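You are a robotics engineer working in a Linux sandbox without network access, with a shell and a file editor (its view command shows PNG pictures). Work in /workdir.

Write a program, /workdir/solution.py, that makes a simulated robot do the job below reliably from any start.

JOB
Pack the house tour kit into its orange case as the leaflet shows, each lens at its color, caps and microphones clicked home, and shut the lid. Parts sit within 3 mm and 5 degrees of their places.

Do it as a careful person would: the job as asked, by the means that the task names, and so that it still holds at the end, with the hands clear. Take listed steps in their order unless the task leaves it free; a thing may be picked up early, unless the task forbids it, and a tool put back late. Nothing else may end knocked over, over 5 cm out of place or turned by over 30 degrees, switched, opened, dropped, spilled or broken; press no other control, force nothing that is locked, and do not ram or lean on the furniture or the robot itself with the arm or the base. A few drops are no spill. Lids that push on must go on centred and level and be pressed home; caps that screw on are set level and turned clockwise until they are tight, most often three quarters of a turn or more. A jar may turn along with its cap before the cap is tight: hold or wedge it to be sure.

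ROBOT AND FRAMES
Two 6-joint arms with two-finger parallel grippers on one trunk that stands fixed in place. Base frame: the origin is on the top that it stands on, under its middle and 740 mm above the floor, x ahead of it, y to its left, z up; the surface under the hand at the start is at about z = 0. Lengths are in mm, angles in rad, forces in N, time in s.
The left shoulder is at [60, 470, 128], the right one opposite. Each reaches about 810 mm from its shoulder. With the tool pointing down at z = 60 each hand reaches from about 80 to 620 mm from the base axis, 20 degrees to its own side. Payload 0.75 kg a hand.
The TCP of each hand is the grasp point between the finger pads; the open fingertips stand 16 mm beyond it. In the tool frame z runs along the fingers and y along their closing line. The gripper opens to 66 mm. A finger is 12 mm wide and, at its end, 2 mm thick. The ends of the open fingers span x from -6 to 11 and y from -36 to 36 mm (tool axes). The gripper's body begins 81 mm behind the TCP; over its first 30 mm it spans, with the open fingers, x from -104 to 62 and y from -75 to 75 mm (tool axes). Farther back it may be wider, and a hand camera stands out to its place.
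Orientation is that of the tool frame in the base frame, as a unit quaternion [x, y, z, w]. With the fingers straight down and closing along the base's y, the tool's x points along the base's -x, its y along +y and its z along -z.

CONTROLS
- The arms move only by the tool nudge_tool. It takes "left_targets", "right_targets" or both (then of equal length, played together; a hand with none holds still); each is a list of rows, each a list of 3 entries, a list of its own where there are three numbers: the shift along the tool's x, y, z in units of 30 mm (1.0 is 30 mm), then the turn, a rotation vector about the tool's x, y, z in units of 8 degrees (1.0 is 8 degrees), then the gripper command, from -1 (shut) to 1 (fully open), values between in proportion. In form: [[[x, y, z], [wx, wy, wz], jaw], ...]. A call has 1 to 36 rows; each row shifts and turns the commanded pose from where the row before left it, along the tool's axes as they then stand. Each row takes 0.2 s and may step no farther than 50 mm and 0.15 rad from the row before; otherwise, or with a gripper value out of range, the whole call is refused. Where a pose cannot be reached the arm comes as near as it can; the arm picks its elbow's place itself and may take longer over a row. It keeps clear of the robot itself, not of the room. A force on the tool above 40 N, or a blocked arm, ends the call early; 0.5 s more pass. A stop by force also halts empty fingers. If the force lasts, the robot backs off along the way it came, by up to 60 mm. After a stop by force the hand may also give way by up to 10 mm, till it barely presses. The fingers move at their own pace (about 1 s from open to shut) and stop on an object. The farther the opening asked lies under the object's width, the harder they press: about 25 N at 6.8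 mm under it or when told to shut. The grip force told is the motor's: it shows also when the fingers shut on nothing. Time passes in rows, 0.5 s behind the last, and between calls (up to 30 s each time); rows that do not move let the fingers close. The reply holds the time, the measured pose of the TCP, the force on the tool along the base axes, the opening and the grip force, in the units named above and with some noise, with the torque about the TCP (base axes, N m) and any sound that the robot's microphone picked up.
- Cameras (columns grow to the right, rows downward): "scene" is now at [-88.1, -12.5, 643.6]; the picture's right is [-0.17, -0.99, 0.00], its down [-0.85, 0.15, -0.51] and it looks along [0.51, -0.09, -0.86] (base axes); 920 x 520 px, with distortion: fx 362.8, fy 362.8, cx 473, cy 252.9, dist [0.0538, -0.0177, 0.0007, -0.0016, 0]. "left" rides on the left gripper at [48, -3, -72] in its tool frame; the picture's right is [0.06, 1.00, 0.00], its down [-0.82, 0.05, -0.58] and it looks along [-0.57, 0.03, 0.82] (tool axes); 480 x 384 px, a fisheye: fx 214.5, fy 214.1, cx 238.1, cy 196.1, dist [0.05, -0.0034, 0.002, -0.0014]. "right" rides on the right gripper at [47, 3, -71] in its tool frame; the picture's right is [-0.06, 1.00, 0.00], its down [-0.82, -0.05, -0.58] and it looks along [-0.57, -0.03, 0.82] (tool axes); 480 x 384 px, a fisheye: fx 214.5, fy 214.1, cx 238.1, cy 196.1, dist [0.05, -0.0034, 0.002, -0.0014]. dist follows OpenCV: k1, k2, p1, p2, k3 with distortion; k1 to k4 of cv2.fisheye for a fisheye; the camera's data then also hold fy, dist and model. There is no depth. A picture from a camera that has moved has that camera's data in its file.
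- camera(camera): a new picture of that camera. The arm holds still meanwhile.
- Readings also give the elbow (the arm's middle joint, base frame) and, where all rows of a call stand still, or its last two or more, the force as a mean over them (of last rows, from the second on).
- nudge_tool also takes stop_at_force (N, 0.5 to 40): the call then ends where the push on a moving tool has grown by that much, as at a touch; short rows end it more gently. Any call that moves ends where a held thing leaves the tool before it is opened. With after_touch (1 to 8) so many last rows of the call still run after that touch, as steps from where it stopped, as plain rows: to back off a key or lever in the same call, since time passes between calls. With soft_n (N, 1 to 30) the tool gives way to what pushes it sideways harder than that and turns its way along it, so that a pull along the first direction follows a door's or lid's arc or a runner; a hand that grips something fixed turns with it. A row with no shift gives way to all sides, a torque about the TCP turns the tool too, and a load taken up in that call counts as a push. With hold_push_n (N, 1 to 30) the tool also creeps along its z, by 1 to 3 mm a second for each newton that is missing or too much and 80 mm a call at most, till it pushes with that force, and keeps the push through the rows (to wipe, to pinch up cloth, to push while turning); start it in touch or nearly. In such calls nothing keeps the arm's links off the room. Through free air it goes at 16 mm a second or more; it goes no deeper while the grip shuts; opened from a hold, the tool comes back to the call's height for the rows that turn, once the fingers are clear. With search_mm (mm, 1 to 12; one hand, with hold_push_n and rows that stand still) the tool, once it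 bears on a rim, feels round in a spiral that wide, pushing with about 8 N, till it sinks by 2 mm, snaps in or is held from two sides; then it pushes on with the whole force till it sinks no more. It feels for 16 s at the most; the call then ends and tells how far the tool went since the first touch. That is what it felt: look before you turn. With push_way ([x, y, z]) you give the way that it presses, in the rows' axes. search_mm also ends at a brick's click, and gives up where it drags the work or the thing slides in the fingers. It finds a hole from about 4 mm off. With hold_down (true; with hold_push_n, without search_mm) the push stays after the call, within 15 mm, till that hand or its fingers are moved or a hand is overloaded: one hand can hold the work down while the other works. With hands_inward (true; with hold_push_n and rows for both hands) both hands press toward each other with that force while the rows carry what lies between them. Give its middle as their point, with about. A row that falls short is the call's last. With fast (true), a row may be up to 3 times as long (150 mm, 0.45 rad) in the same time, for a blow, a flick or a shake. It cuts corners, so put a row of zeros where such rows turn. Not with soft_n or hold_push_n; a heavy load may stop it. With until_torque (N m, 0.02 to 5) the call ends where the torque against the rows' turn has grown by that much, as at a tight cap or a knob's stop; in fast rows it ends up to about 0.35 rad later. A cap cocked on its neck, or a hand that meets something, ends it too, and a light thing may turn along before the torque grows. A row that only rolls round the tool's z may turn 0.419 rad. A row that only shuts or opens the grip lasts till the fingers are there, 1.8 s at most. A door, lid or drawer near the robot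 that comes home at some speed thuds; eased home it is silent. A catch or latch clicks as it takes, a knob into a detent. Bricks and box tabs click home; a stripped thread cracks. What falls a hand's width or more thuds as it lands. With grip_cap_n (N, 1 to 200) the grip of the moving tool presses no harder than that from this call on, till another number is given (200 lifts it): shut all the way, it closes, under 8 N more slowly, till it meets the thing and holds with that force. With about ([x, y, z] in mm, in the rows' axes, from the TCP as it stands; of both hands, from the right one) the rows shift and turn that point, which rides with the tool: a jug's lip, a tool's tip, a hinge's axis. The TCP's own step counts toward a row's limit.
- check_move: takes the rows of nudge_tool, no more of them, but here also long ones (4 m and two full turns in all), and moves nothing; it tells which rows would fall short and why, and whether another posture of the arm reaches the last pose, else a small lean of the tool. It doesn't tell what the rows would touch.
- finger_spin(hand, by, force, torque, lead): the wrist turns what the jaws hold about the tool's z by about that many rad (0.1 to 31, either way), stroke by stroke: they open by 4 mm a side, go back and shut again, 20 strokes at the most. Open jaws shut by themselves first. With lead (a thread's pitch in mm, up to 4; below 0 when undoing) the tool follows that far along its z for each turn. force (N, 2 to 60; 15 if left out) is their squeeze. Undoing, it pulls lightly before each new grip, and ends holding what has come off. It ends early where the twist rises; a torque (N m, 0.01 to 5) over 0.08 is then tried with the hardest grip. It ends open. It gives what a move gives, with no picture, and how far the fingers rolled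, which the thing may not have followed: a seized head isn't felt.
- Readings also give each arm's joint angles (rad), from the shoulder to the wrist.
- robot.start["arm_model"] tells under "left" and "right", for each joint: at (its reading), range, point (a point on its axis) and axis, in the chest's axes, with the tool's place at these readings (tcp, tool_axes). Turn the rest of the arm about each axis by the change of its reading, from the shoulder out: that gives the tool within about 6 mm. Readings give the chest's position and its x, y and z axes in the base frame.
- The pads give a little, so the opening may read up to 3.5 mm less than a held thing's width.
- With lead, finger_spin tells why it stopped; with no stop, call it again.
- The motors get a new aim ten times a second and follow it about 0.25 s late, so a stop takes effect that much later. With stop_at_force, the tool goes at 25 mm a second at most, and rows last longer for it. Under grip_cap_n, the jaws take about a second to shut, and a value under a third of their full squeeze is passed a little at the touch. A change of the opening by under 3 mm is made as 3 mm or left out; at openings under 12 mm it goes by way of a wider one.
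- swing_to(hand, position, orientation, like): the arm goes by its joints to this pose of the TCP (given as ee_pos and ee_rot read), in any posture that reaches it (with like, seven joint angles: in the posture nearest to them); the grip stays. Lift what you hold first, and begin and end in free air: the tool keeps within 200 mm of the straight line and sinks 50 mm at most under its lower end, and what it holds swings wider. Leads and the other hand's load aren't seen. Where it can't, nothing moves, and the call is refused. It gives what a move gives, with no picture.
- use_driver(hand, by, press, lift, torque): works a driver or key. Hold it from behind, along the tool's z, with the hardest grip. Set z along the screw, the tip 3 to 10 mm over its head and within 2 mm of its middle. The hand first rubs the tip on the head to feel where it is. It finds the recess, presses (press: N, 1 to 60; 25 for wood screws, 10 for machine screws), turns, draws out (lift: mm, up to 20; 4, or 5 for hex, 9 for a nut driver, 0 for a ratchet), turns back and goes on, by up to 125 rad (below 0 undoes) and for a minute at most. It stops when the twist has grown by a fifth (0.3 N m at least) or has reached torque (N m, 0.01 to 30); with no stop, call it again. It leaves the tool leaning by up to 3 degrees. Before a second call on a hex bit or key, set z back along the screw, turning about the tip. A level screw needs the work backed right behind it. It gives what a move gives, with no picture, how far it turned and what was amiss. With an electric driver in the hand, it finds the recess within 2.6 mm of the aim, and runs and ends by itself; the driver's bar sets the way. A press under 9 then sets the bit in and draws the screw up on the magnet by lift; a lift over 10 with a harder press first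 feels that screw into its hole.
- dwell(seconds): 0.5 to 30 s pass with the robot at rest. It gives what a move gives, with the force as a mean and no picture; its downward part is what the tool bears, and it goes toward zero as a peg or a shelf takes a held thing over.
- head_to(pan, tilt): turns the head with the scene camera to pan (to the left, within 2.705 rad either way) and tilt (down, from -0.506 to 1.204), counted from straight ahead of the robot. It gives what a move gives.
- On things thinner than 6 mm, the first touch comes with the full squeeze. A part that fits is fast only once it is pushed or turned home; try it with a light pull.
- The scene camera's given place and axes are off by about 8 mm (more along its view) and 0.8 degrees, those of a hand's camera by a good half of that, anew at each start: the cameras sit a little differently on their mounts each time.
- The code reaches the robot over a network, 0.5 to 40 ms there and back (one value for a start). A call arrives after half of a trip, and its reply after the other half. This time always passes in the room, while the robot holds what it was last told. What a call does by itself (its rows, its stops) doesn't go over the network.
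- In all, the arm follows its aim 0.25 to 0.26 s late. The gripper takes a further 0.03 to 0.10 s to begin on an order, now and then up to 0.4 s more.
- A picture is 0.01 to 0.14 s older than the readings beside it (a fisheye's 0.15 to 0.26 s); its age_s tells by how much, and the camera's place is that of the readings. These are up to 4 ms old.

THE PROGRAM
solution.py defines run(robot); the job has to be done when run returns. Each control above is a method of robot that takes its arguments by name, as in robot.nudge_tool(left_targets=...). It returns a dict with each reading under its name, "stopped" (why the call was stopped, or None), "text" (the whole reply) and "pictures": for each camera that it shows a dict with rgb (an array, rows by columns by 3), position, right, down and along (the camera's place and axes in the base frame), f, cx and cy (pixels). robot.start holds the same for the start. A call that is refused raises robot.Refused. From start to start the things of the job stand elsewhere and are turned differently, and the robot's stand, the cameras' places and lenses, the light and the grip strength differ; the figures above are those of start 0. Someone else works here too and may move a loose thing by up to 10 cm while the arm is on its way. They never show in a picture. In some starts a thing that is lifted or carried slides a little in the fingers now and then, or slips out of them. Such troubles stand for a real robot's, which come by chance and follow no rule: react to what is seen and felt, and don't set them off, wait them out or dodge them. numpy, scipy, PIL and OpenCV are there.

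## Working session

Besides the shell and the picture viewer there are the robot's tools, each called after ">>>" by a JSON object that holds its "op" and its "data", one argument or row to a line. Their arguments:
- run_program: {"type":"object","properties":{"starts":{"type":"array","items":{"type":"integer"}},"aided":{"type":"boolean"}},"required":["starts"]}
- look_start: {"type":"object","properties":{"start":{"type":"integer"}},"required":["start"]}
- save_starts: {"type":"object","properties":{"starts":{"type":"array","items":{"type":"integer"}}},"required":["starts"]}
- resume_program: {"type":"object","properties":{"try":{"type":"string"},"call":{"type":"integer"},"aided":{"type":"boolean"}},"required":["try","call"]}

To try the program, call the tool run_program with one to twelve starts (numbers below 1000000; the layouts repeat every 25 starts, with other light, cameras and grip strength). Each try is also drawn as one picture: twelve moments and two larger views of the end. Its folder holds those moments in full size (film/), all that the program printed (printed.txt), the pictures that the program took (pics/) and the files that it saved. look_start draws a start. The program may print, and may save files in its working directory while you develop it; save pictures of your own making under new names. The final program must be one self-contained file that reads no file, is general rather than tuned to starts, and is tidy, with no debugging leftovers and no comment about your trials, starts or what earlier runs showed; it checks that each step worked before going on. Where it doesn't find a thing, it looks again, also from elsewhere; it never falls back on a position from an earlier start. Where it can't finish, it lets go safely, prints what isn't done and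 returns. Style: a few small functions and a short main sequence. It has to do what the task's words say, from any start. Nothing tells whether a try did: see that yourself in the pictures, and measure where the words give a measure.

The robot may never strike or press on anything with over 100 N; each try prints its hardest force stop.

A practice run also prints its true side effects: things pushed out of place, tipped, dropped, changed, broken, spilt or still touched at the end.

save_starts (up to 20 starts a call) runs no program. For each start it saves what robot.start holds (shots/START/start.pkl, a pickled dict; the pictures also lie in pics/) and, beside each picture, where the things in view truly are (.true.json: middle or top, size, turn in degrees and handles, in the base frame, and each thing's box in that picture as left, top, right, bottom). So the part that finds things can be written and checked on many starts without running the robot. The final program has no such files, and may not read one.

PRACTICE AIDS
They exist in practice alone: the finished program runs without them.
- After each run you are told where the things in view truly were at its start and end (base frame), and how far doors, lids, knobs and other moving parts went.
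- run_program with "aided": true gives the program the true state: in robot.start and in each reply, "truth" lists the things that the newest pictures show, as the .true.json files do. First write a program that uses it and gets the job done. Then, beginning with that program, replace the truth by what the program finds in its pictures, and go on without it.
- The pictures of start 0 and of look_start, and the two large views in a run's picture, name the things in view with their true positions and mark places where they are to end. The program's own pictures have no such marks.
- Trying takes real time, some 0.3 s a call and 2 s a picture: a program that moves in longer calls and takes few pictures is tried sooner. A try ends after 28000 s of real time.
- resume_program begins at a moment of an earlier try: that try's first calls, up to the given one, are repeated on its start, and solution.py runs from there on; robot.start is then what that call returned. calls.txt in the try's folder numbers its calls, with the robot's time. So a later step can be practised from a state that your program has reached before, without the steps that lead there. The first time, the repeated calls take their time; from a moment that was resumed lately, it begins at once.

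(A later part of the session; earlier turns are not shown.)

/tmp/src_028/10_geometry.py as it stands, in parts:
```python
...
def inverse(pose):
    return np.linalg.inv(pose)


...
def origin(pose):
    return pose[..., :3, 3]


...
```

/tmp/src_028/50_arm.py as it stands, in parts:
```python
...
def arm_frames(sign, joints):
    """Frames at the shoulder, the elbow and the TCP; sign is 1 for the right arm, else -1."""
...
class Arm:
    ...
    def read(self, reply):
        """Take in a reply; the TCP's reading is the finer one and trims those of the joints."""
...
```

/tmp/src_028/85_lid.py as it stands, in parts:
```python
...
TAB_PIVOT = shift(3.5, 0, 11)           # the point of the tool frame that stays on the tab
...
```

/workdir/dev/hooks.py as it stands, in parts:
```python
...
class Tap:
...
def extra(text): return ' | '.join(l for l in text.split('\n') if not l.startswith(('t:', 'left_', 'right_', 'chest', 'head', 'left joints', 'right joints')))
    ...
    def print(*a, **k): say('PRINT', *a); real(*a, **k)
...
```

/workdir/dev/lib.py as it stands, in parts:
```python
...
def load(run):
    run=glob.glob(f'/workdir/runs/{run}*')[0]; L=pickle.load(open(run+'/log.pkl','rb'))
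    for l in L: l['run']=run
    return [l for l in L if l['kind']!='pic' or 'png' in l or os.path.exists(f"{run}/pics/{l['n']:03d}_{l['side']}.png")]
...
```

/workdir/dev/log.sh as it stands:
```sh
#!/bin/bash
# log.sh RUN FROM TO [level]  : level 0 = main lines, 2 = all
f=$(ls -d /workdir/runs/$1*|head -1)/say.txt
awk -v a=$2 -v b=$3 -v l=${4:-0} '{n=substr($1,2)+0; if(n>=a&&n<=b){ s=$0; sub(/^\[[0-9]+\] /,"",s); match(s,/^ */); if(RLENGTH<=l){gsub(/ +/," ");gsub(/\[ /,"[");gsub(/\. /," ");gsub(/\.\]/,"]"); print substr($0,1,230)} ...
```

```bash
cd /workdir && cat > dev/r248.py <<'EOF'
__name__='x'
exec(open('/workdir/dev/f1.py').read())
L=load('029_start248'); l=[x for x in L if x['kind']=='pic'][-1]; C=l['state']['case']; off=l['offsets']
for x in L:
    if x['kind']=='call' and x['n']>=1098:
        r=x['reply']; q=np.delete(r['right_joint angles'],2)+off; T=inverse(C)@arm_frames(1,q)[2]
        print(x['n'],x['args'],origin(T@TAB_PIVOT).round(1),T[:3,2].round(2),r['right_grip_width'],r['right_wrist_force'],extra(r['text']),[t['foot_top_z'] for t in r.get('truth',[]) if 'lid' in t['name']])
EOF
OMP_NUM_THREADS=1 python3 dev/r248.py; grep -h "lid end" runs/02[689]*/say.txt | cut -d' ' -f4- | tr '\n' ';' | tr -s ' '; echo; for f in runs/02[689]*/say.txt; do sed -n '/lid end/,$p' $f | grep -c "HEARD" | tr '\n' ' '; done; echo;  dev/log.sh 029_start232 86 175 3 | grep -v "survey\|stock\|  case\| case " | cut -c1-120 | head -40
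```

```text
[ -0.3 -100.2 58.2] 59.9;[ -1. -96.9 59.6] 59.8;[ 0. -101.1 57.8] 60.1;[ 0.6 -98.7 58.5] 59.7;[ 1. -102.6 57.5] 59.8;[ 0.2 -100.3 59.2] 59.7;[ 0.7 -103.2 57. ] 59.8;[ 0.5 -102.4 58.4] 59.8;[ -0.6 -97.9 57.8] 59.8;[ -1. -100.6 57.3] 59.8;[ 1.3 -101.4 56.6] 60.1;[ 0.4 -97.3 59.4] 59.6;[ 3. -98.1 63.9] 53.8;[ -0.2 -99.7 57.2] 59.7;[ -1.4 -99.2 59.3] 59.8;[ -0. -101.4 59.3] 59.9;[ 0.3 -101.9 57.8] 59.8;[ 0.5 -101.2 57. ] 59.7;[ 0.1 -99.8 66.2] 60.0;[ 0.2 -101.3 59. ] 59.7;[ -0.1 -101.6 60.1] 59.8;[ 0.7 -97. 59.1] 59.8;
0 0 0 0 0 0 0 0 0 0 0 0 0 0 0 0 0 0 0 0 0 0 0 0 0 1 
[86] FORCED camera case
[86] PRINT Setback: forced drop.
[97] stray 0.33 [107.1 49.4 47.4] [-0.3 0.1 0.9] E 2 -1 -3 y-145 TILT
[100] stray 0.69 [104.4 40.3 47.1] [0.3 0.8 0.5] E -7 2 -3 y-31 TILT
[100] truth [([106.0, 47.0, 50.0], 62)]
[100] CLEAR camera right 66.0 0 E -7 2 -3 y-31 TILT
[105] home [-1.1 1.1 0.3]
[106] home [0.6 0.3 -0.8]
[107] sink 4.5 [-0.1 0.1 -4.7] 1.2 
[108] sink 9.0 [0.7 0.7 -7.6] 5.5 
[109] sink 11.5 [1.3 1.3 -8.3] 6.5 
[110] sink 13.4 [1.7 1.7 -8.8] 6.3 
[111] sink 14.7 [2 2 -9.1] 9.2 
[112] grip 26.0 0.0 [-2.1 3.2 0.9 -0.7 -0.4 -0.1]
[114] PRINT Setback: the grip missed the camera.
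[124] stray 0.68 [89.2 50.9 44.4] [-0.7 0.7 0.2] E 1 9 -2 y98 TILT
[128] stray 0.6 [93.5 48.3 54 ] [0.3 0.5 -0.8] E -1 3 9 y32 TILT
[128] truth [([96.0, 49.0, 45.0], 46)]
[128] CLEAR camera right 66.0 10 E -1 3 9 y32 TILT
[132] home [0.8 -1 0.1]
[133] home [0.4 0.3 -0.6]
[134] sink 4.5 [-0.4 -0.3 -3.7] 0.8 
[135] sink 9.0 [-0.2 0 -8.3] 0.4 
[136] sink 11.1 [-0.4 -0.1 -10.2] 0.0 
[137] grip 26.0 0.0 [-0.1 0.2 0.2 0.1 0.1 -0.2]
[139] PRINT Setback: the grip missed the camera.
[150] stray 0.98 [90.7 42.7 48.5] [0 0.9 -0.3] E -4 2 -0 y-136 TILT
[153] stray 1.01 [90.4 42.6 48.7] [0 1 0.3] E -4 2 0 y44 TILT
[153] truth [([92.0, 47.0, 48.0], 75)]
[153] CLEAR camera right 66.0 10 E -4 2 0 y44 TILT
[157] home [0.8 0.1 -1.5]
[158] sink 4.5 [-0.5 -0.6 -5.1] -1.0 
[159] sink 8.9 [-0.4 -0.4 -7.8] -0.5 
[160] sink 10.7 [-0.6 -0.6 -10.1] -0.4 
[162] grip 26.0 58.4 [-0.2 -0.5 -0.6 0.1 -0 0.2]
[164] PRINT Setback: the grip missed the camera.
[174] stray 0.48 [92.4 43.7 41.7] [-0 1 0] E -5 1 -4 y46 TILTTraceback (most recent call last):
  File "/workdir/dev/r248.py", line 7, in <module>
    print(x['n'],x['args'],origin(T@TAB_PIVOT).round(1),T[:3,2].round(2),r['right_grip_width'],r['right_wrist_force'],extra(r['text']),[t['foot_top_z'] for t in r.get('truth',[]) if 'lid' in t['name']])
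                                                                                                                                        ~^^^^^^^^^^^^^^
KeyError: 'foot_top_z'
```

```bash
cd /workdir && sed -i "s/,\[t\['foot_top_z'\] for t in r.get('truth',\[\]) if 'lid' in t\['name'\]\])/)/" dev/r248.py && OMP_NUM_THREADS=1 python3 dev/r248.py;  dev/log.sh 029_start238 494 530 0 | cut -c1-150 | head -14;  dev/log.sh 029_start238 1526 1600 0 | grep -v search | cut -c1-150 | head -24
```

```text
1098 {'right_targets': 1} [  0.  162.5 215.3] [ 0.    0.79 -0.61] 59.8 [2.1, 3.3, -0.3] 
1099 {'right_targets': 1} [  0.  162.5 215.3] [ 0.    0.79 -0.61] 59.8 [1.8, 2.4, -0.6] 
1100 {'right_targets': 17} [  0.3  51.4 222.6] [-0.    0.58 -0.81] 59.8 [5.2, 5.6, 0.0] 
1101 {'right_targets': 18} [  0.1 -44.4 169.2] [-0.    0.31 -0.95] 59.8 [7.1, 7.9, -2.7] 
1102 {'right_targets': 20} [  0.7 -95.9  66.5] [-0.    0.01 -1.  ] 59.8 [3.0, 5.0, 0.9] 
1103 {'right_targets': 1} [  0.5 -96.2  65.1] [-0.    0.01 -1.  ] 59.8 [3.8, 5.6, 0.4] 
1104 {'right_targets': 1} [  1.1 -96.4  61.5] [-0.    0.01 -1.  ] 59.8 [3.9, 7.6, -0.5] 
1105 {'right_targets': 1} [  0.7 -97.3  58.5] [-0.    0.01 -1.  ] 59.8 [3.6, 7.5, 0.1] heard: click
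1106 {'right_targets': 1} [   2.9 -100.9   55.9] [ 0.01 -0.   -1.  ] 66.0 [0.8, -1.8, 0.6] 
1107 {'right_targets': 7} [   4.  -101.8   84.3] [ 0.01 -0.01 -1.  ] 66.0 [2.7, 3.5, -4.2] 
1108 {'right_targets': 30} [479.3 -16.4 295.5] [-0.    0.06 -1.  ] 66.0 [2.2, -0.5, 1.2] heard: click
[494] FORCED battery case
[494] PRINT Setback: forced drop.
[499] survey 0.89 [-0.5 -0.7 0.2 0.2 0.1 -0.2]
[499] stock 9 [('battery', 0.77, 'E 17 14 -33 y27 TILT'), ('camera', 0.72, 'E 2 -3 2 y-144 TILT')]
[502] stock 9 [('camera', 0.72, 'E 2 -3 2 y-144 TILT'), ('battery', 0.07, 'E 16 10 -33 y23 TILT')]
[502] inspected battery 0.07 E 16 10 -33 y23 TILT
[504] survey 0.89 [-0.5 -0.7 0.2 0.2 0.1 -0.2]
[504] stock 9 [('camera', 0.72, 'E 3 -3 2 y-144 TILT'), ('battery', 0.78, 'E 17 14 -33 y27 TILT')]
[507] stock 9 [('camera', 0.72, 'E 3 -3 2 y-144 TILT'), ('battery', 0.07, 'E 7 26 -33 y-70 TILT')]
[507] inspected battery 0.07 E 7 26 -33 y-70 TILT
[507] search [420 -120 12]
[511] stock 9 [('camera', 0.72, 'E 3 -3 2 y-144 TILT')]
[511] search [390 30 12]
[515] stock 9 [('camera', 0.72, 'E 3 -3 2 y-144 TILT')]
[1526] HEARD heard: thud
[1526] FORCED microphone table
[1526] PRINT Setback: forced drop.
[1531] survey 0.89 [0.2 0.4 0.1 0.3 -0.2 -0.2]
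[1531] stock 4 [('microphone', 0.86, 'E 1 -5 -0 y15')]
[1534] way up 0.83 [1.11, -0.06] [-0.3 1 -0 ] E -0 -5 0 y-2
[1534] MOVE microphone right 27.8 via 45 3439.7
[1537] examine 0.8 1.9 E 1 -4 -0 y1
[1543] grip 27.8 26.9 [0.3 -0.2 1.1 0.1 -0 0.2]
[1550] put down [-1.4 0.4 -0.5]
[1555] way up 0.76 [1.07, -0.05] [-1 -0 0] E 2 -4 -0 y-0 TILT
[1555] MOVE microphone right 13.8 packs 45 3483.6
[1558] examine 0.87 1.5 E 2 -2 -1 y12 TILT
[1566] grip 13.8 12.8 [-0.1 1 0.9 -0.3 -0.4 0.3]
[1572] OFFER (0, 0) [-0.3 -0.3 3.8 -0.1 0.1 0.2] T -0.3 -0.2 z20.0 yaw 0 tilt 0
[1581] IN [-2.1 0.5 -15.2 -0.2 0.6 0.1] T -1.3 0.9 z1.0 yaw 0 tilt 1
[1584] BOTTOM -1.9 False T -1.3 0.9 z1.0 yaw 0 tilt 1
[1587] SITS 0.95 [0.5 0.4 1.6] T -1.3 0.9 z1.0 yaw 0 tilt 0
[1598] HEARD heard: snap
[1598] PRESSED 0.9 True
```

```bash
cd /workdir && wc -l src/* && cat src/30_kit* src/50_arm* src/55_room*
```

```text
   106 src/10_geometry.py
   133 src/20_shapes.py
   152 src/30_kit.py
   136 src/40_pictures.py
   210 src/45_finding.py
   209 src/50_arm.py
   163 src/55_room.py
    83 src/60_calibration.py
   308 src/70_bench.py
   136 src/75_planning.py
   166 src/80_handling.py
   122 src/82_strays.py
    93 src/83_sliding.py
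    72 src/85_lid.py
    87 src/90_main.py
  2176 total
# ---------------------------------------------------------------- the kit, as the leaflet shows it
# The case's frame: origin under its middle, x to the right, y toward the hinge.

PINCH = np.array([3.5, 0.0, 15.0])      # middle of the fingertips' line of contact, tool frame
AT_PINCH = shift(*PINCH)
FOAM = 36.0
HINGE = shift(0, 93, FOAM)
LID_OPEN = 105 * DEG
FACING_FRONT = turn(X, 90 * DEG)        # its z looks along -y
FACING_BACK = turn(Z, 180 * DEG) @ FACING_FRONT
LENS_HOLES = (-105, -50, 5)

POCKETS = [
    *(circle(35, x, -48) for x in LENS_HOLES),
    rectangle(73, 39, 85, -48), rectangle(67, 23, 22, 8), rectangle(35, 14, -105, 4), rectangle(35, 14, -55, 4),
    np.array([(-116.5, 37.5), (-33, 37.5), (-33, 41.2), (-3.3, 41.2),
              (-3.3, 62.8), (-33, 62.8), (-33, 66.5), (-116.5, 66.5)]),
    np.array([(65.5, 38.5), (98.3, 38.5), (98.3, 29.2), (122.2, 29.2),
              (122.2, 38.5), (124.5, 38.5), (124.5, 65.5), (65.5, 65.5)])]
LABELS = [*(rectangle(40, 9, x, -75) for x in LENS_HOLES), rectangle(40, 9, 85, -76),
          rectangle(40, 9, 22, -12), rectangle(50, 9, -80, -12), rectangle(50, 9, 95, 74.5),
          rectangle(50, 9, -75, 75)]
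FOAM_TOP = Shape(*(mark(outline, FOAM, None) for outline in
                   [rectangle(280, 180), rectangle(270, 170), *POCKETS, *LABELS]))
FOAM_BLOCK = Prism(rectangle(280, 180), 0, FOAM, None)
FOAM_BLOCK.edges = FOAM_BLOCK.edges[:0]             # it only hides what is sunk in it
CASE = Shape(Prism(rectangle(280, 180), 0, FOAM, "orange"), mark(rectangle(272, 172), FOAM, "grey"))
LID = Shape(Prism(rectangle(280, 180, 0, -93), 24, 28, "orange"),
            *(Prism(rectangle(4, 180, x, -93), 0, 24, "orange") for x in (-138, 138)),
            *(Prism(rectangle(272, 4, 0, y), 0, 24, "orange") for y in (-5, -181)),
            Prism(rectangle(60, 17, 0, -191.5), 18, 22, "dark"))
LEANING = turn(X, 63 * DEG)
LEAFLET = Shape(Prism(rectangle(420, 297, 0, 148.5), -5, 0, "white", frame=LEANING))
LEAFLET_FOOT = Shape(Prism(rectangle(420, 100, 0, 50), -1, 0, "white", frame=LEANING),
                     *(mark(rectangle(78, 48, x, 52), 0, "orange", LEANING) for x in (-153, -27, 122)))
LEAFLET_STAND = Shape(Prism(rectangle(424, 188, 0, 98), 0, 10, None), Prism(rectangle(424, 110, 0, 115), 0, 110, None))
WALL = Shape(Prism(rectangle(2000, 100, 0, 50), 0, 900, None))


def lid_pose(case_pose, angle):
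    return case_pose @ HINGE @ turn(X, -np.asarray(angle))


OPEN_CASE = Shape(*CASE.prisms, *(plate.placed(lid_pose(np.eye(4), LID_OPEN)) for plate in LID.prisms))


class Kind:
    """A sort of part. Its frame has its origin under its first prism and, when packed, the case's axes.

    It looks the same after each of its spins, and can lie on the table in each of its rests, of which
    one is the usual one. Its stripe, if it has one, tells its top from its foot.
    A grip is a pose of the tool in its frame; the fingertips go bite deep beside it, and
    keep aside from its middle by so much along x.
    """

    def __init__(self, name, prisms, stripe=None, spins=1, bite=10.0, aside=0.0, usual=0):
        self.name, self.shape, block = name, Shape(*prisms), prisms[0]
        self.size, self.middle, self.round = 2 * block.half, origin(block.middle), block.round
        self.stripe, self.usual = stripe, usual
        self.centre = (self.shape.low + self.shape.high) / 2
        self.spins = turn(Z, np.arange(spins) * 360 / spins * DEG)
        self.rests = [shift(z=-apply(face, self.shape.corners)[:, Z].min()) @ face for face in
                      [*turn(X, np.array([0, -90, 180, 90]) * DEG), *turn(Y, np.array([90, -90]) * DEG)]]
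        self.rests = np.array(self.rests[:3 if self.round else 6]) @ shift(*-self.middle * (1, 1, 0))
        self.rests[:, :2, 3] -= apply(self.rests, self.middle[None])[:, 0, :2]
        grips = []
        for axis, hand in ((X, turn(Z, 90 * DEG)), (Y, np.eye(4)), (Z, turn(X, 90 * DEG))):
            if self.size[axis] < 60 and not (self.round and axis == Y):
                sideways = [other for other in (X, Y, Z) if other != axis and (other == Z or not self.round)]
                pinches = [np.zeros(3), *(sign * (block.half - bite) * np.eye(3)[other]
                                          for other in sideways for sign in (1, -1))]
                pinches = [pinch + (aside * (axis != X and not pinch[X]), 0, 0) for pinch in pinches]
                for pinch, flip, pitch in itertools.product(pinches, (0, 180), range(0, 360, 15)):
                    pose = shift(*self.middle + pinch) @ hand @ turn(Y, pitch * DEG) @ turn(Z, flip * DEG)
                    grips.append((pose @ shift(*-PINCH), self.size[axis], length(pinch[:2]),
                                  ((block.half + pinch * np.sign(pose[:3, Z])) / (abs(pose[:3, Z]) + 1e-6)).min()))
        self.grips, self.widths, levers, bites = (np.array(each) for each in zip(*grips))
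        self.awkwardness = self.widths / 40 + levers / 10 + np.maximum(9 - bites, 0) / 2

    def stands_round(self, pose):
        return self.round and abs(pose[Z, Z]) > 0.9

    def lies_as_usual(self, pose):
        return ((self.rests[self.usual] @ self.spins)[:, Z, :3] @ pose[Z, :3]).max() > 0.9


def lens(colour, height):
    prisms = [Prism(circle(34), 0, height, "dark", 1.2), Prism(circle(34.1), height - 20, height - 10, colour),
              mark(circle(28.8), height, colour), mark(circle(21.9), height, "glass"), mark(circle(9.5), height, "navy")]
    return Kind(colour + " lens", prisms, Stripe(map(circle, (17, 25.3, 31.5)), height), 24)


ALONG_X = turn(Z, 90 * DEG) @ FACING_FRONT
BLUE_LENS, GREEN_LENS, RED_LENS = lens("blue", 34), lens("green", 30), lens("red", 42)
CAP = Kind("cap", [Prism(circle(38.8), 0, 12, "dark", 1.2)], Stripe(map(circle, (21, 26, 31)), 12), 24, bite=8.0)
BATTERY = Kind("battery", [Prism(rectangle(34, 13), 0, 40, "yellow", 1.4)],
               Stripe(bars(26, (27.5, 32.6, 37.5)), 6.5, FACING_FRONT), 2)
LIGHT = Kind("light", [Prism(rectangle(66, 22), 0, 42, "dark", 1.0),
                       mark(rectangle(60, 36.5, 0, 21), 11, "white", FACING_FRONT)],
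             Stripe(bars(36, (21, 28.5, 37)), 11, FACING_BACK))
CAMERA = Kind("camera", [Prism(rectangle(58, 26), 0, 42, "teal", 1.0), mark(circle(8, -17, 0), 42, "red"),
                         Prism(circle(22, 15, 26), 13, 22, "dark", frame=FACING_FRONT),
                         mark(rectangle(51, 34, 0, 21), 13, "dark", FACING_BACK)],
              Stripe(bars(2, (-8, 0, 8)), 42, shift(-17)), aside=-8.0)
TRIPOD = Kind("tripod", [Prism(rectangle(81.6, 27.6), 0, 27.8, "dark", 1.5),
                         Prism(circle(11.5, 0, 14), 41, 49, "dark", frame=ALONG_X),
                         Prism(circle(20, 0, 14), 49, 65, "grey", 0.5, frame=ALONG_X)], bite=9.0)
CHARGER = Kind("charger", [Prism(rectangle(72, 38), 0, 26, "white", 0.3),
                           *(mark(rectangle(25, 15, x), 26, "dark") for x in (-18.5, 18.5))],
               Stripe(bars(50, (-13, 0, 13)), 26), 2, bite=7.0)
MIC = Kind("microphone", [Prism(rectangle(23.8, 13.8), 0, 27.8, "dark", 1.4),
                          *(mark(circle(4, 0, 22.5), 7, "cyan", face) for face in (FACING_FRONT, FACING_BACK))],
           Stripe(bars(2, (18.5, 22.5, 26)), 7, FACING_FRONT), 2, bite=8.0, usual=1)

# A part's foot goes in at the height rim of the case's frame, and sinks by depth.
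Place = collections.namedtuple("Place", "kind x y rim depth clicks")
PLACES = [
    Place(TRIPOD, -74.75, 52, FOAM, 16, False), Place(CAMERA, 95, 52, FOAM, 26, False),
    Place(LIGHT, 22, 8, FOAM, 26, False), *(Place(BATTERY, x, 4, FOAM, 25, False) for x in (-105, -55)),
    *(Place(kind, x, -48, FOAM, kind.size[Z] - 16, False)
      for kind, x in zip((BLUE_LENS, GREEN_LENS, RED_LENS), LENS_HOLES)),
    *(Place(CAP, x, -48, 52, 8, True) for x in LENS_HOLES),
    Place(CHARGER, 85, -48, FOAM, 16, False), *(Place(MIC, x, -48, 46, 14, True) for x in (66.5, 103.5))]
KINDS = list(dict.fromkeys(place.kind for place in PLACES))


def seat_of(place, lift=0.0):
    """The pose of a packed part in the case's frame, lifted from there."""
    return shift(place.x, place.y, place.rim - place.depth + lift)


class Part(Body):
    """A loose part, how well it matched a picture and from where that was taken."""

    def __init__(self, kind, quality, pose, eye=None):
        super().__init__(kind.name, kind.shape, pose)
        self.kind, self.quality, self.eye = kind, quality, eye
        self.checked = False            # whether it was seen from close by, and which way it faces

    @property
    def centre(self):
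        return apply(self.pose, self.kind.centre[None])[0]

    @property
    def vague(self):
        return self.quality < 0.76 and not self.checked

    def overlaps(self, other):
        """Whether another part takes up the same spot of the table, or of the picture that showed this one."""
        outlines = [cv2.convexHull(np.float32(apply(part.pose, part.shape.corners)[:, :2])) for part in (self, other)]
        return (cv2.intersectConvexConvex(*outlines)[0] > 0.2 * min(map(cv2.contourArea, outlines))
                or other.hides(self.centre[None], self.eye)[0] or self.hides(other.centre[None], self.eye)[0])
# ---------------------------------------------------------------- the arms

JOINT_LOW = np.array([-0.85, -1.7, 0.45, -2.9, 0.35, -2.95])
JOINT_HIGH = np.array([1.33, 1.17, 3.02, 2.9, 2.12, 2.95])
PARKED = np.array([-0.1, -0.45, 1.75, 0.0, 1.8, 0.0])
FRICTION_LAG = np.array([3, 14, 5, 3, 2, 3]) * 1e-3
USUAL_SAG = np.array([0, -8, -14, 0, 2, 0]) * 1e-3
DOWN = turn(Y, 180 * DEG)               # fingers down, the hand's camera toward -x
OPEN = 66.0
FINGER_EDGES = np.array([[(8.6, 0.5, 16.6), (-1.2, -0.1, 15.1)],        # y counts from the pad
                         [(-1.2, -0.1, 15.1), (-25.3, 6.73, -50.0)],
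                         [(8.6, 0.5, 16.6), (18.03, 22.06, -32.0)]])
FINGER_HULL = np.array([(8.6, 0.5, 16.6), (-1.2, -0.1, 15.1), (-40, 11, -90), (-30, 80, -80),
                        (22, 31, -52), (22, 70, -60)])


def arm_frames(sign, joints):
    """Frames at the shoulder, the elbow and the TCP; sign is 1 for the right arm, else -1."""
    waist, shoulder, elbow, roll, pitch, spin = np.moveaxis(joints, -1, 0)
    upper = shift(60, -470 * sign, 127.8) @ turn(Z, sign * waist) @ turn(Y, shoulder)
    fore = upper @ shift(59.6, 0, 300) @ turn(Y, elbow)
    wrist = fore @ shift(z=300) @ turn(Z, sign * roll) @ turn(Y, pitch) @ turn(Z, sign * spin)
    return upper, fore, wrist @ shift(z=199.7)


def arm_joints(sign, tool):
    """The joint angles that put the TCP at a pose (or a stack of poses); NaN out of reach."""
    x, y, z = np.moveaxis(origin(tool) - 199.7 * tool[..., :3, Z] - (60, -470 * sign, 127.8), -1, 0)
    upper, kink, radius = np.hypot(59.6, 300), np.arctan2(59.6, 300), np.hypot(x, y)
    cosine = (radius ** 2 + z ** 2 - upper ** 2 - 300 ** 2) / (2 * upper * 300)
    bend = np.arccos(np.where(abs(cosine) <= 1, cosine, np.nan))
    shoulder = np.arctan2(radius, z) - np.arctan2(300 * np.sin(bend), upper + 300 * np.cos(bend)) - kink
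    waist, elbow = np.arctan2(y, x), bend + kink
    hand = turn(Y, -shoulder - elbow) @ turn(Z, -waist) @ tool
    return np.stack([sign * waist, shoulder, elbow, sign * np.arctan2(hand[..., Y, Z], hand[..., X, Z]),
                     np.arccos(hand[..., Z, Z].clip(-1, 1)),
                     sign * np.arctan2(hand[..., Z, Y], -hand[..., Z, X])], -1)


def effort(joints, others):
    """Roughly how far (mm) the hand travels between postures."""
    return length((others - joints) * (400, 400, 300, 250, 250, 200))


def finger_points(points, opening):
    """Points given for one finger, from its pad, on both fingers in the tool frame."""
    one = points + (0, opening / 2, 0)
    return np.stack([one, one * (1, -1, 1)])


class Arm:
    """One arm, moved by its joints. Its joint angles are the readings plus calibrated offsets."""

    def __init__(self, robot, side):
        self.robot, self.side, self.sign = robot, side, 1 if side == "right" else -1
        self.offsets = np.zeros(6)
        self.mount = (shift(47, 2.8 * self.sign, -71.3) @ turn(Z, 3.45 * DEG * self.sign)
                      @ turn(Y, -35 * DEG) @ turn(Z, 90 * DEG))
        self.read(robot.start)
        self.aim = self.readings.copy()                     # where the motors are told to go
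        self.sag = USUAL_SAG.copy()                         # aim minus reading, apart from friction
        self.unloaded = self.force                          # the force that is read in free air
        self.jaw = OPEN
        self.shunned = []                                   # postures in which something went wrong
        self.clicks = 0                                     # how many were heard while it moved
        self.held = None                                    # the part in the hand
        self.held_width = OPEN                              # the opening when it was gripped
        self.hold = None                                    # its pose in the tool frame

    def read(self, reply):
        """Take in a reply; the TCP's reading is the finer one and trims those of the joints."""
        angles, place = np.delete(reply[self.side + "_joint angles"], 2), reply[self.side + "_ee_pos"]
        trim = solve(lambda trim: (origin(arm_frames(self.sign, angles + trim)[2]) - place) / 0.1,
                     np.full(6, 7e-4), outlier=np.inf, rounds=1)
        self.readings = angles + trim
        self.opening = reply[self.side + "_grip_width"]
        self.force = reply[self.side + "_wrist_force"][Z]

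    @property
    def joints(self):
        return self.readings + self.offsets

    @property
    def tool(self):
        return arm_frames(self.sign, self.joints)[2]

    def slack(self, joints):
        """How far each joint is from the ends of its range."""
        return np.minimum(joints - self.offsets - JOINT_LOW, JOINT_HIGH - joints + self.offsets)

    def joints_for(self, tool):
        """Joint angles for a pose (or a stack of poses) of the TCP; NaN beyond the joints' range."""
        joints = arm_joints(self.sign, tool)
        return np.where((self.slack(joints) > 0).all(-1, keepdims=True), joints, np.nan)

    def rows_to(self, aim, pace):
        """Rows for nudge_tool that take the aim straight through joint space, pace mm at a time."""
        for count in itertools.count(1):
            tools = arm_frames(self.sign, np.linspace(self.aim, aim, count + 1))[2]
            steps = untwist(inverse(tools[:-1]) @ tools[1:])
            if length(steps[:, :3]).max() <= pace and length(steps[:, 3:]).max() < 0.145:
< truncated lines 271-278 >
...udge_tool(**{self.side + "_targets": rows[first:first + 36]})
            self.read(reply)
            self.clicks += "snap" in reply["text"] or "click" in reply["text"]
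            if 'heard' in reply['text']: say('HEARD', extra(reply['text']))  #DBG
            if reply["stopped"]:
                self.aim = self.readings.copy()
                raise Setback(f"the {self.side} arm was stopped: {reply['stopped']}")
            if "out of reach" in reply["text"]:
                self.aim = self.readings + self.sag
                say('REACH', extra(reply['text']), self.readings * 57.3)  #DBG
                raise Setback(f"the {self.side} arm fell short")

    def follow(self, path, pace=45.0, rest=2):
        """Go through the joint angles of the path, aiming ahead by what friction and weight hold back."""
        last, aims = self.readings, [self.aim]
        for goal in np.asarray(path) - self.offsets:
            lead = self.sag + np.sign(goal - last) * (abs(goal - last) > 0.003) * FRICTION_LAG
            aims += [last + lead] * bool((abs(last + lead - aims[-1]) > 0.008).any()) + [goal + lead]
            last = goal
        way = effort(aims[-2], aims[-1])
        easing = [aims[-1] + (aims[-2] - aims[-1]) * left / way for left in (10, 4, 1.4) if left < 0.8 * way]
        aims = aims[1:-1] + easing + aims[-1:] * (1 + rest)
        self.send([row for aim in aims for row in self.rows_to(aim, pace)])
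        self.sag += 0.5 * (last - self.readings).clip(-0.015, 0.015)
        self.unloaded = self.force

    def reset_aim(self):
        """Tell the motors outright to go to the aim, so that it is known exactly again."""
        tool = arm_frames(self.sign, self.aim)[2]
        self.read(self.robot.swing_to(hand=self.side, position=origin(tool).tolist(),
                                      orientation=Rotation.from_matrix(tool[:3, :3]).as_quat().tolist(),
                                      like=np.insert(self.aim, 2, 0).tolist()))

    def slide(self, goal):
        """Take the TCP straight to a pose near by."""
        six = untwist(inverse(self.tool) @ goal)
        count = 1 + int(length(six[:3]) / 20 + length(six[3:]) / 0.1)
        path = arm_joints(self.sign, self.tool @ twist(np.linspace(six / count, six, count)))
        if np.isnan(path).any() or abs(np.diff(np.vstack([self.joints, path]), axis=0)).max() > 1:
            raise Setback(f"the {self.side} arm cannot go straight on")
        self.follow(path, 20.0, rest=1)

    def rise(self, height):
        """Lift the hand straight up; where it cannot reach, the shoulder does the rest."""
        count, path = 1 + int(height / 15), [self.joints]
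        for joints in self.joints_for(shift(z=np.linspace(height / count, height, count)) @ self.tool):
            reached = abs(joints - path[-1]).max() < 0.5
            path.append(joints if reached else path[-1] - (0, height / count / 500, 0, 0, 0, 0))
        self.follow(path[1:], 20.0, rest=1)

    def home_in(self, goal, point, within):
        """Come down on a pose in short strokes, until a point of the tool frame is within mm of its place."""
        stroke = arm_joints(self.sign, np.array([shift(z=15) @ goal, goal]))
        if np.isnan(stroke).any():
            raise Setback(f"the {self.side} arm cannot reach")
        for _ in range(7):
            self.follow(stroke, 12.0, rest=0)
            miss = (apply(self.tool, point[None]) - apply(goal, point[None]))[0]
            say('   home', miss)  #DBG
            if length(miss[:2]) < within and abs(miss[Z]) < 3:
                break
            within *= 1.1
        if length(miss) > 8:
            raise Setback(f"the {self.side} arm does not get to its goal")

    def sink(self, height, force, step=2.5):
        """Lower the TCP step by step to a height; stop where it bears with the force, or at a click."""
        start, lead, ordered, clicks = self.tool, self.aim - self.joints, 0.0, self.clicks
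        while self.tool[Z, 3] > height + 0.8:
            ordered += np.clip(self.tool[Z, 3] - height, 1.2, step)
            joints = arm_joints(self.sign, shift(z=-ordered) @ start)
            if np.isnan(joints).any():
                raise Setback(f"the {self.side} arm cannot reach")
            self.send(self.rows_to(joints + lead, 10))
            say('   sink', round(ordered, 1), origin(self.tool) - origin(start), round(self.force - self.unloaded, 1), extra(self.robot.last['text']))  #DBG
            held_back = ordered - start[Z, 3] + self.tool[Z, 3]
            if self.force - self.unloaded > force or held_back > 8 + force or self.clicks > clicks:
                break

    def grip(self, opening):
        """Move the fingers; gives the opening at which they come to rest."""
        self.jaw = float(np.clip(opening, 0, OPEN))
        for _ in range(4):
            before = self.opening
            self.send(self.rows_to(self.aim, 1))
            if abs(self.opening - self.jaw) < 1.5 or abs(self.opening - before) < 0.4:
                break
        return self.opening

    def look(self):
        """A picture of the hand's camera, blind where the fingers are."""
        shot = self.robot.camera(camera=self.side)["pictures"][self.side]
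        picture = Picture(shot, self.tool @ self.mount)
        picture.fingers = np.zeros_like(picture.blind)
        for hull in finger_points(FINGER_HULL, self.opening):
            lines = np.linspace(hull[:, None], hull[None], 12).reshape(-1, 3)
            pixels = picture.project(apply(self.tool, lines)).astype(np.int32)
            cv2.fillConvexPoly(picture.fingers, cv2.convexHull(pixels), 1)
        picture.fingers[340:] = 1
        picture.blind |= cv2.dilate(picture.fingers, np.ones((7, 7), np.uint8))
        return picture
# ---------------------------------------------------------------- keeping clear

def finger_balls():
    balls = []
    for back in (1, 4, 8, 13, 19, 26, 35, 46, 60, 75):
        radius = 1.2 + 0.2 * back
        for x in np.linspace(-2.2 - 0.37 * back + radius, 9.6 + 0.2 * back - radius, 3 if back < 15 else 2):
            balls.append((x, 1.2 + 0.27 * back, 16.5 - back, radius))
    return np.array(balls)


# Balls (x, y, z, radius) round the robot's links, each in its link's frame.
FINGER = finger_balls()
UPPER_ARM, FOREARM = grid([0], [0], (190, 245, 300), [50]), grid([0], [0], np.arange(0, 251, 50), [45])
HAND = np.vstack([balls_in((-33, -79, -113), (33, 79, -79), 17), balls_in((-108, -23, -127), (-20, 23, -79), 23),
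                  [(47, 0, -82, 22), (0, 0, -130, 48), (0, 0, -165, 48), (0, 0, -200, 48)]])
LEAST_GAPS = np.r_[np.full(len(UPPER_ARM) + len(FOREARM), 12),
                   (0.08 * length(np.vstack([HAND, FINGER, FINGER])[:, :3] - PINCH)).clip(1, 8), 24]


def hand_balls(tool, opening):
    """The frames and the balls of the hand and of its two fingers."""
    return [(tool, HAND), (tool @ shift(y=opening / 2), FINGER), (tool @ shift(y=-opening / 2), FINGER * (1, -1, 1, 1))]


def held_balls(arm):
    """Balls along the edges of the part in an arm's hand, in the tool frame."""
    points = np.vstack([solid.edges[::5, :3] for solid in arm.held.shape.solids])
    return np.c_[apply(arm.hold, points), np.ones(len(points))]


class Obstacles:
    """The solids of some bodies as rounded boxes, and the table at its height."""

    def __init__(self, bodies, table=0.0):
        self.table = table
        solids = [(body.pose @ solid.middle, solid) for body in bodies for solid in body.shape.solids]
        self.frames = inverse(np.array([middle for middle, _ in solids]))
        self.radii = np.array([solid.radius for _, solid in solids])
        self.halves = np.array([solid.half for _, solid in solids]) - np.outer(self.radii, (1, 1, 0))

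    def distances(self, points, chosen=slice(None)):
        beyond = np.maximum(abs(apply(self.frames[chosen], points)) - self.halves[chosen, None], 0)
        sideways = np.maximum(np.hypot(beyond[..., X], beyond[..., Y]) - self.radii[chosen, None], 0)
        return np.hypot(sideways, beyond[..., Z])

    def gaps(self, frames, balls):
        """How far each ball stays clear (up to 50 mm) with its frame at each of the poses."""
        middle = balls[:, :3].mean(0, keepdims=True)
        extent = (length(balls[:, :3] - middle) + balls[:, 3]).max()
        centres = apply(frames, balls[:, :3])
        nearest = centres[..., Z] - self.table
        for solid, near in enumerate(self.distances(apply(frames, middle)[:, 0]) < extent + 50):
            if near.any():
                distances = self.distances(centres[near].reshape(-1, 3), [solid])
                nearest[near] = np.minimum(nearest[near], distances.reshape(-1, len(balls)))
        return np.minimum(nearest - balls[:, 3], 50)

    def arm_gaps(self, arm, joints, opening, laden=False):
        """How far each ball of an arm, and of its load if laden, stays clear in each of the postures."""
        upper, fore, tool = arm_frames(arm.sign, joints)
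        groups = [(upper, UPPER_ARM), (fore, FOREARM), *hand_balls(tool, opening)] + ([(tool, held_balls(arm))] if laden else [])
        return np.column_stack([*(self.gaps(*group) for group in groups), 3 * guard_gaps(arm, joints, opening)])

    def room(self, arm, joints, openings):
        """For each posture, how many times over the arm keeps its least gaps; 0 out of reach."""
        reached, room = ~np.isnan(joints).any(1), np.zeros(len(joints))
        if reached.any():
            room[reached] = (self.arm_gaps(arm, joints[reached], openings[reached]) / LEAST_GAPS).min(1).clip(0, 3)
        return room


MAST = Body("mast", Shape(Prism(circle(92), 0, 47, None), Prism(circle(66), 47, 92, None),
                          Prism(circle(40), 0, 500, None, frame=shift(z=60) @ turn(Y, -17 * DEG))), np.eye(4))
ARM_FOOT = Shape(Prism(circle(206), 0, 18, None), Prism(circle(140), 0, 150, None),
                 Prism(rectangle(130, 100, -130), 0, 70, None))
FIXED = [MAST, *(Body("arm's foot", ARM_FOOT, shift(60, y)) for y in (-470, 470))]
PARKED_ARM = Shape(Prism(rectangle(520, 170, 100), 230, 560, None))
# The zones round the robot's own body that its controller keeps the hand out of, going by the readings.
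BODY_GUARD = Obstacles([Body("guard", Shape(
    *(Prism(circle(224, 64, y), -50, 86, None) for y in (-470, 470)),
    *(Prism(circle(138, 60, y), -50, 105, None) for y in (-470, 470)), Prism(circle(112), -50, 52, None),
    Prism(circle(78, -2), 0, 500, None, frame=shift(z=60) @ turn(Y, -17 * DEG))), np.eye(4))], -np.inf)
UPPER_ARM_GUARD = Obstacles([Body("guard", Shape(Prism(rectangle(74, 102, -3), -20, 330, None)), np.eye(4))], -np.inf)


def guard_gaps(arm, joints, opening):
    """How far the hand stays clear of the controller's zones in each of the postures."""
    upper, _, tool = arm_frames(arm.sign, joints - arm.offsets)
    return np.min([zones.gaps(*group).min(1) for zones, hand in ((BODY_GUARD, tool), (UPPER_ARM_GUARD, inverse(upper) @ tool))
                   for group in hand_balls(hand, opening)], 0)


DRAWN_BACK = [(0.19, 1.69, 0, 1.26), (-0.12, 2.08, 0, 1.18), (-0.39, 2.33, 0, 1.2), (0.2, 1.45, 0, 1.4),
              (-0.2, 1.9, 0, 1.4), (0.0, 1.3, 0, 1.75), PARKED[1:5]]            # the four middle joints


def waypoints(arm, joints):
    """Postures above this one, and drawn back from it, that a way round things may lead through."""
    tool = arm_frames(arm.sign, joints)[2]
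    lifted = arm.joints_for(shift(z=np.array([20, 45, 80, 130, 190])) @ tool)
    drawn_back = [np.r_[joints[0], posture, joints[5]] for posture in DRAWN_BACK]
    halfway = [(joints + posture) / 2 for posture in drawn_back]
    raised = joints - grid((0, 0.3), (0.2, 0.45, 0.75), [0], [0], [0], [0])
    raised = raised[(raised - arm.offsets > JOINT_LOW).all(1)]
    return np.array([joints, *lifted[~np.isnan(lifted).any(1)], *raised, *halfway, *drawn_back])


def detours(arm, first, last):
    """Pairs of waypoints between two postures, the shortest way first; a load is carried low if it can be."""
    ones, others = waypoints(arm, first), waypoints(arm, last)
    costs = effort(first, ones)[:, None] + effort(ones[:, None], others) + effort(others, last)
    if arm.held:
        heights = [arm_frames(arm.sign, postures)[2][:, Z, 3] for postures in (ones, others)]
        costs += 2 * np.add.outer(*(np.maximum(height - max(height[0], 130), 0) for height in heights))
    return [(ones[i], others[j]) for i, j in zip(*np.unravel_index(costs.argsort(None, "stable"), costs.shape))]


def find_way(arm, goal, obstacles, margin):
    """Joint angles that lead to the goal margin clear of the obstacles; less near the ends, or where it must be."""
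    start, laden = arm.joints, arm.held is not None
    at_ends = obstacles.arm_gaps(arm, np.array([start, goal]), arm.opening, laden)
    narrowest = {}

    def is_clear(one, other):
        key = one.tobytes() + other.tobytes()
        if key not in narrowest:
            postures = np.linspace(one, other, 2 + int(effort(one, other) / 14))
            tips = origin(arm_frames(arm.sign, np.vstack([postures, start, goal]))[2])
            away = length(tips[:-2, None] - tips[-2:])[..., None]
            gaps = obstacles.arm_gaps(arm, postures, arm.opening, laden)
            narrowest[key] = gaps[gaps < (0.7 * at_ends - 1 + 0.12 * away).min(1)].min(initial=np.inf)
        return narrowest[key] >= margin

    def step_out(joints):
        steps = shift(*grid((-35, 0, 35), (-35, 0, 35), (35, 0)).T) @ arm_frames(arm.sign, joints)[2]
        postures = np.vstack([arm.joints_for(steps), joints + 0.15 * (PARKED - joints) * (0, 1, 1, 1, 1, 0)])
        postures = postures[~np.isnan(postures).any(1)]
        crowding = np.exp(-obstacles.arm_gaps(arm, postures, arm.opening, laden) / 12).sum(1)
        return next((posture for posture in postures[crowding.argsort()] if is_clear(joints, posture)), joints)

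    for margin in (margin, 14, 8):
        outward, inward = [start], [goal]
        for _ in range(5):
            first, last = outward[-1], inward[0]
            for one, other in detours(arm, first, last):
                if is_clear(first, one) and is_clear(other, last) and is_clear(one, other):
                    way = [*outward, one, other, *inward]
                    return [posture for posture, after in zip(way[1:], way[2:]) if (posture != after).any()] + [goal]
            outward, inward = [*outward, step_out(first)], [step_out(last), *inward]
        say('narrow way', margin)  #DBG
    raise Setback(f"no free way for the {arm.side} arm")


def leaning_hands(leans, step=30):
    """Orientations of the tool: every spin about its own axis, at these leans (degrees) to every side."""
    lean, side, spin = grid(leans, range(0, 360, step), range(0, 360, step)).T * DEG
    distinct = (lean > 0) | (side == 0)
    return (turn(Z, side) @ turn(Y, lean) @ turn(Z, spin) @ DOWN)[distinct]


def lean_of(tool):
    return np.arccos(-tool[..., Z, Z].clip(-1, 1))
```

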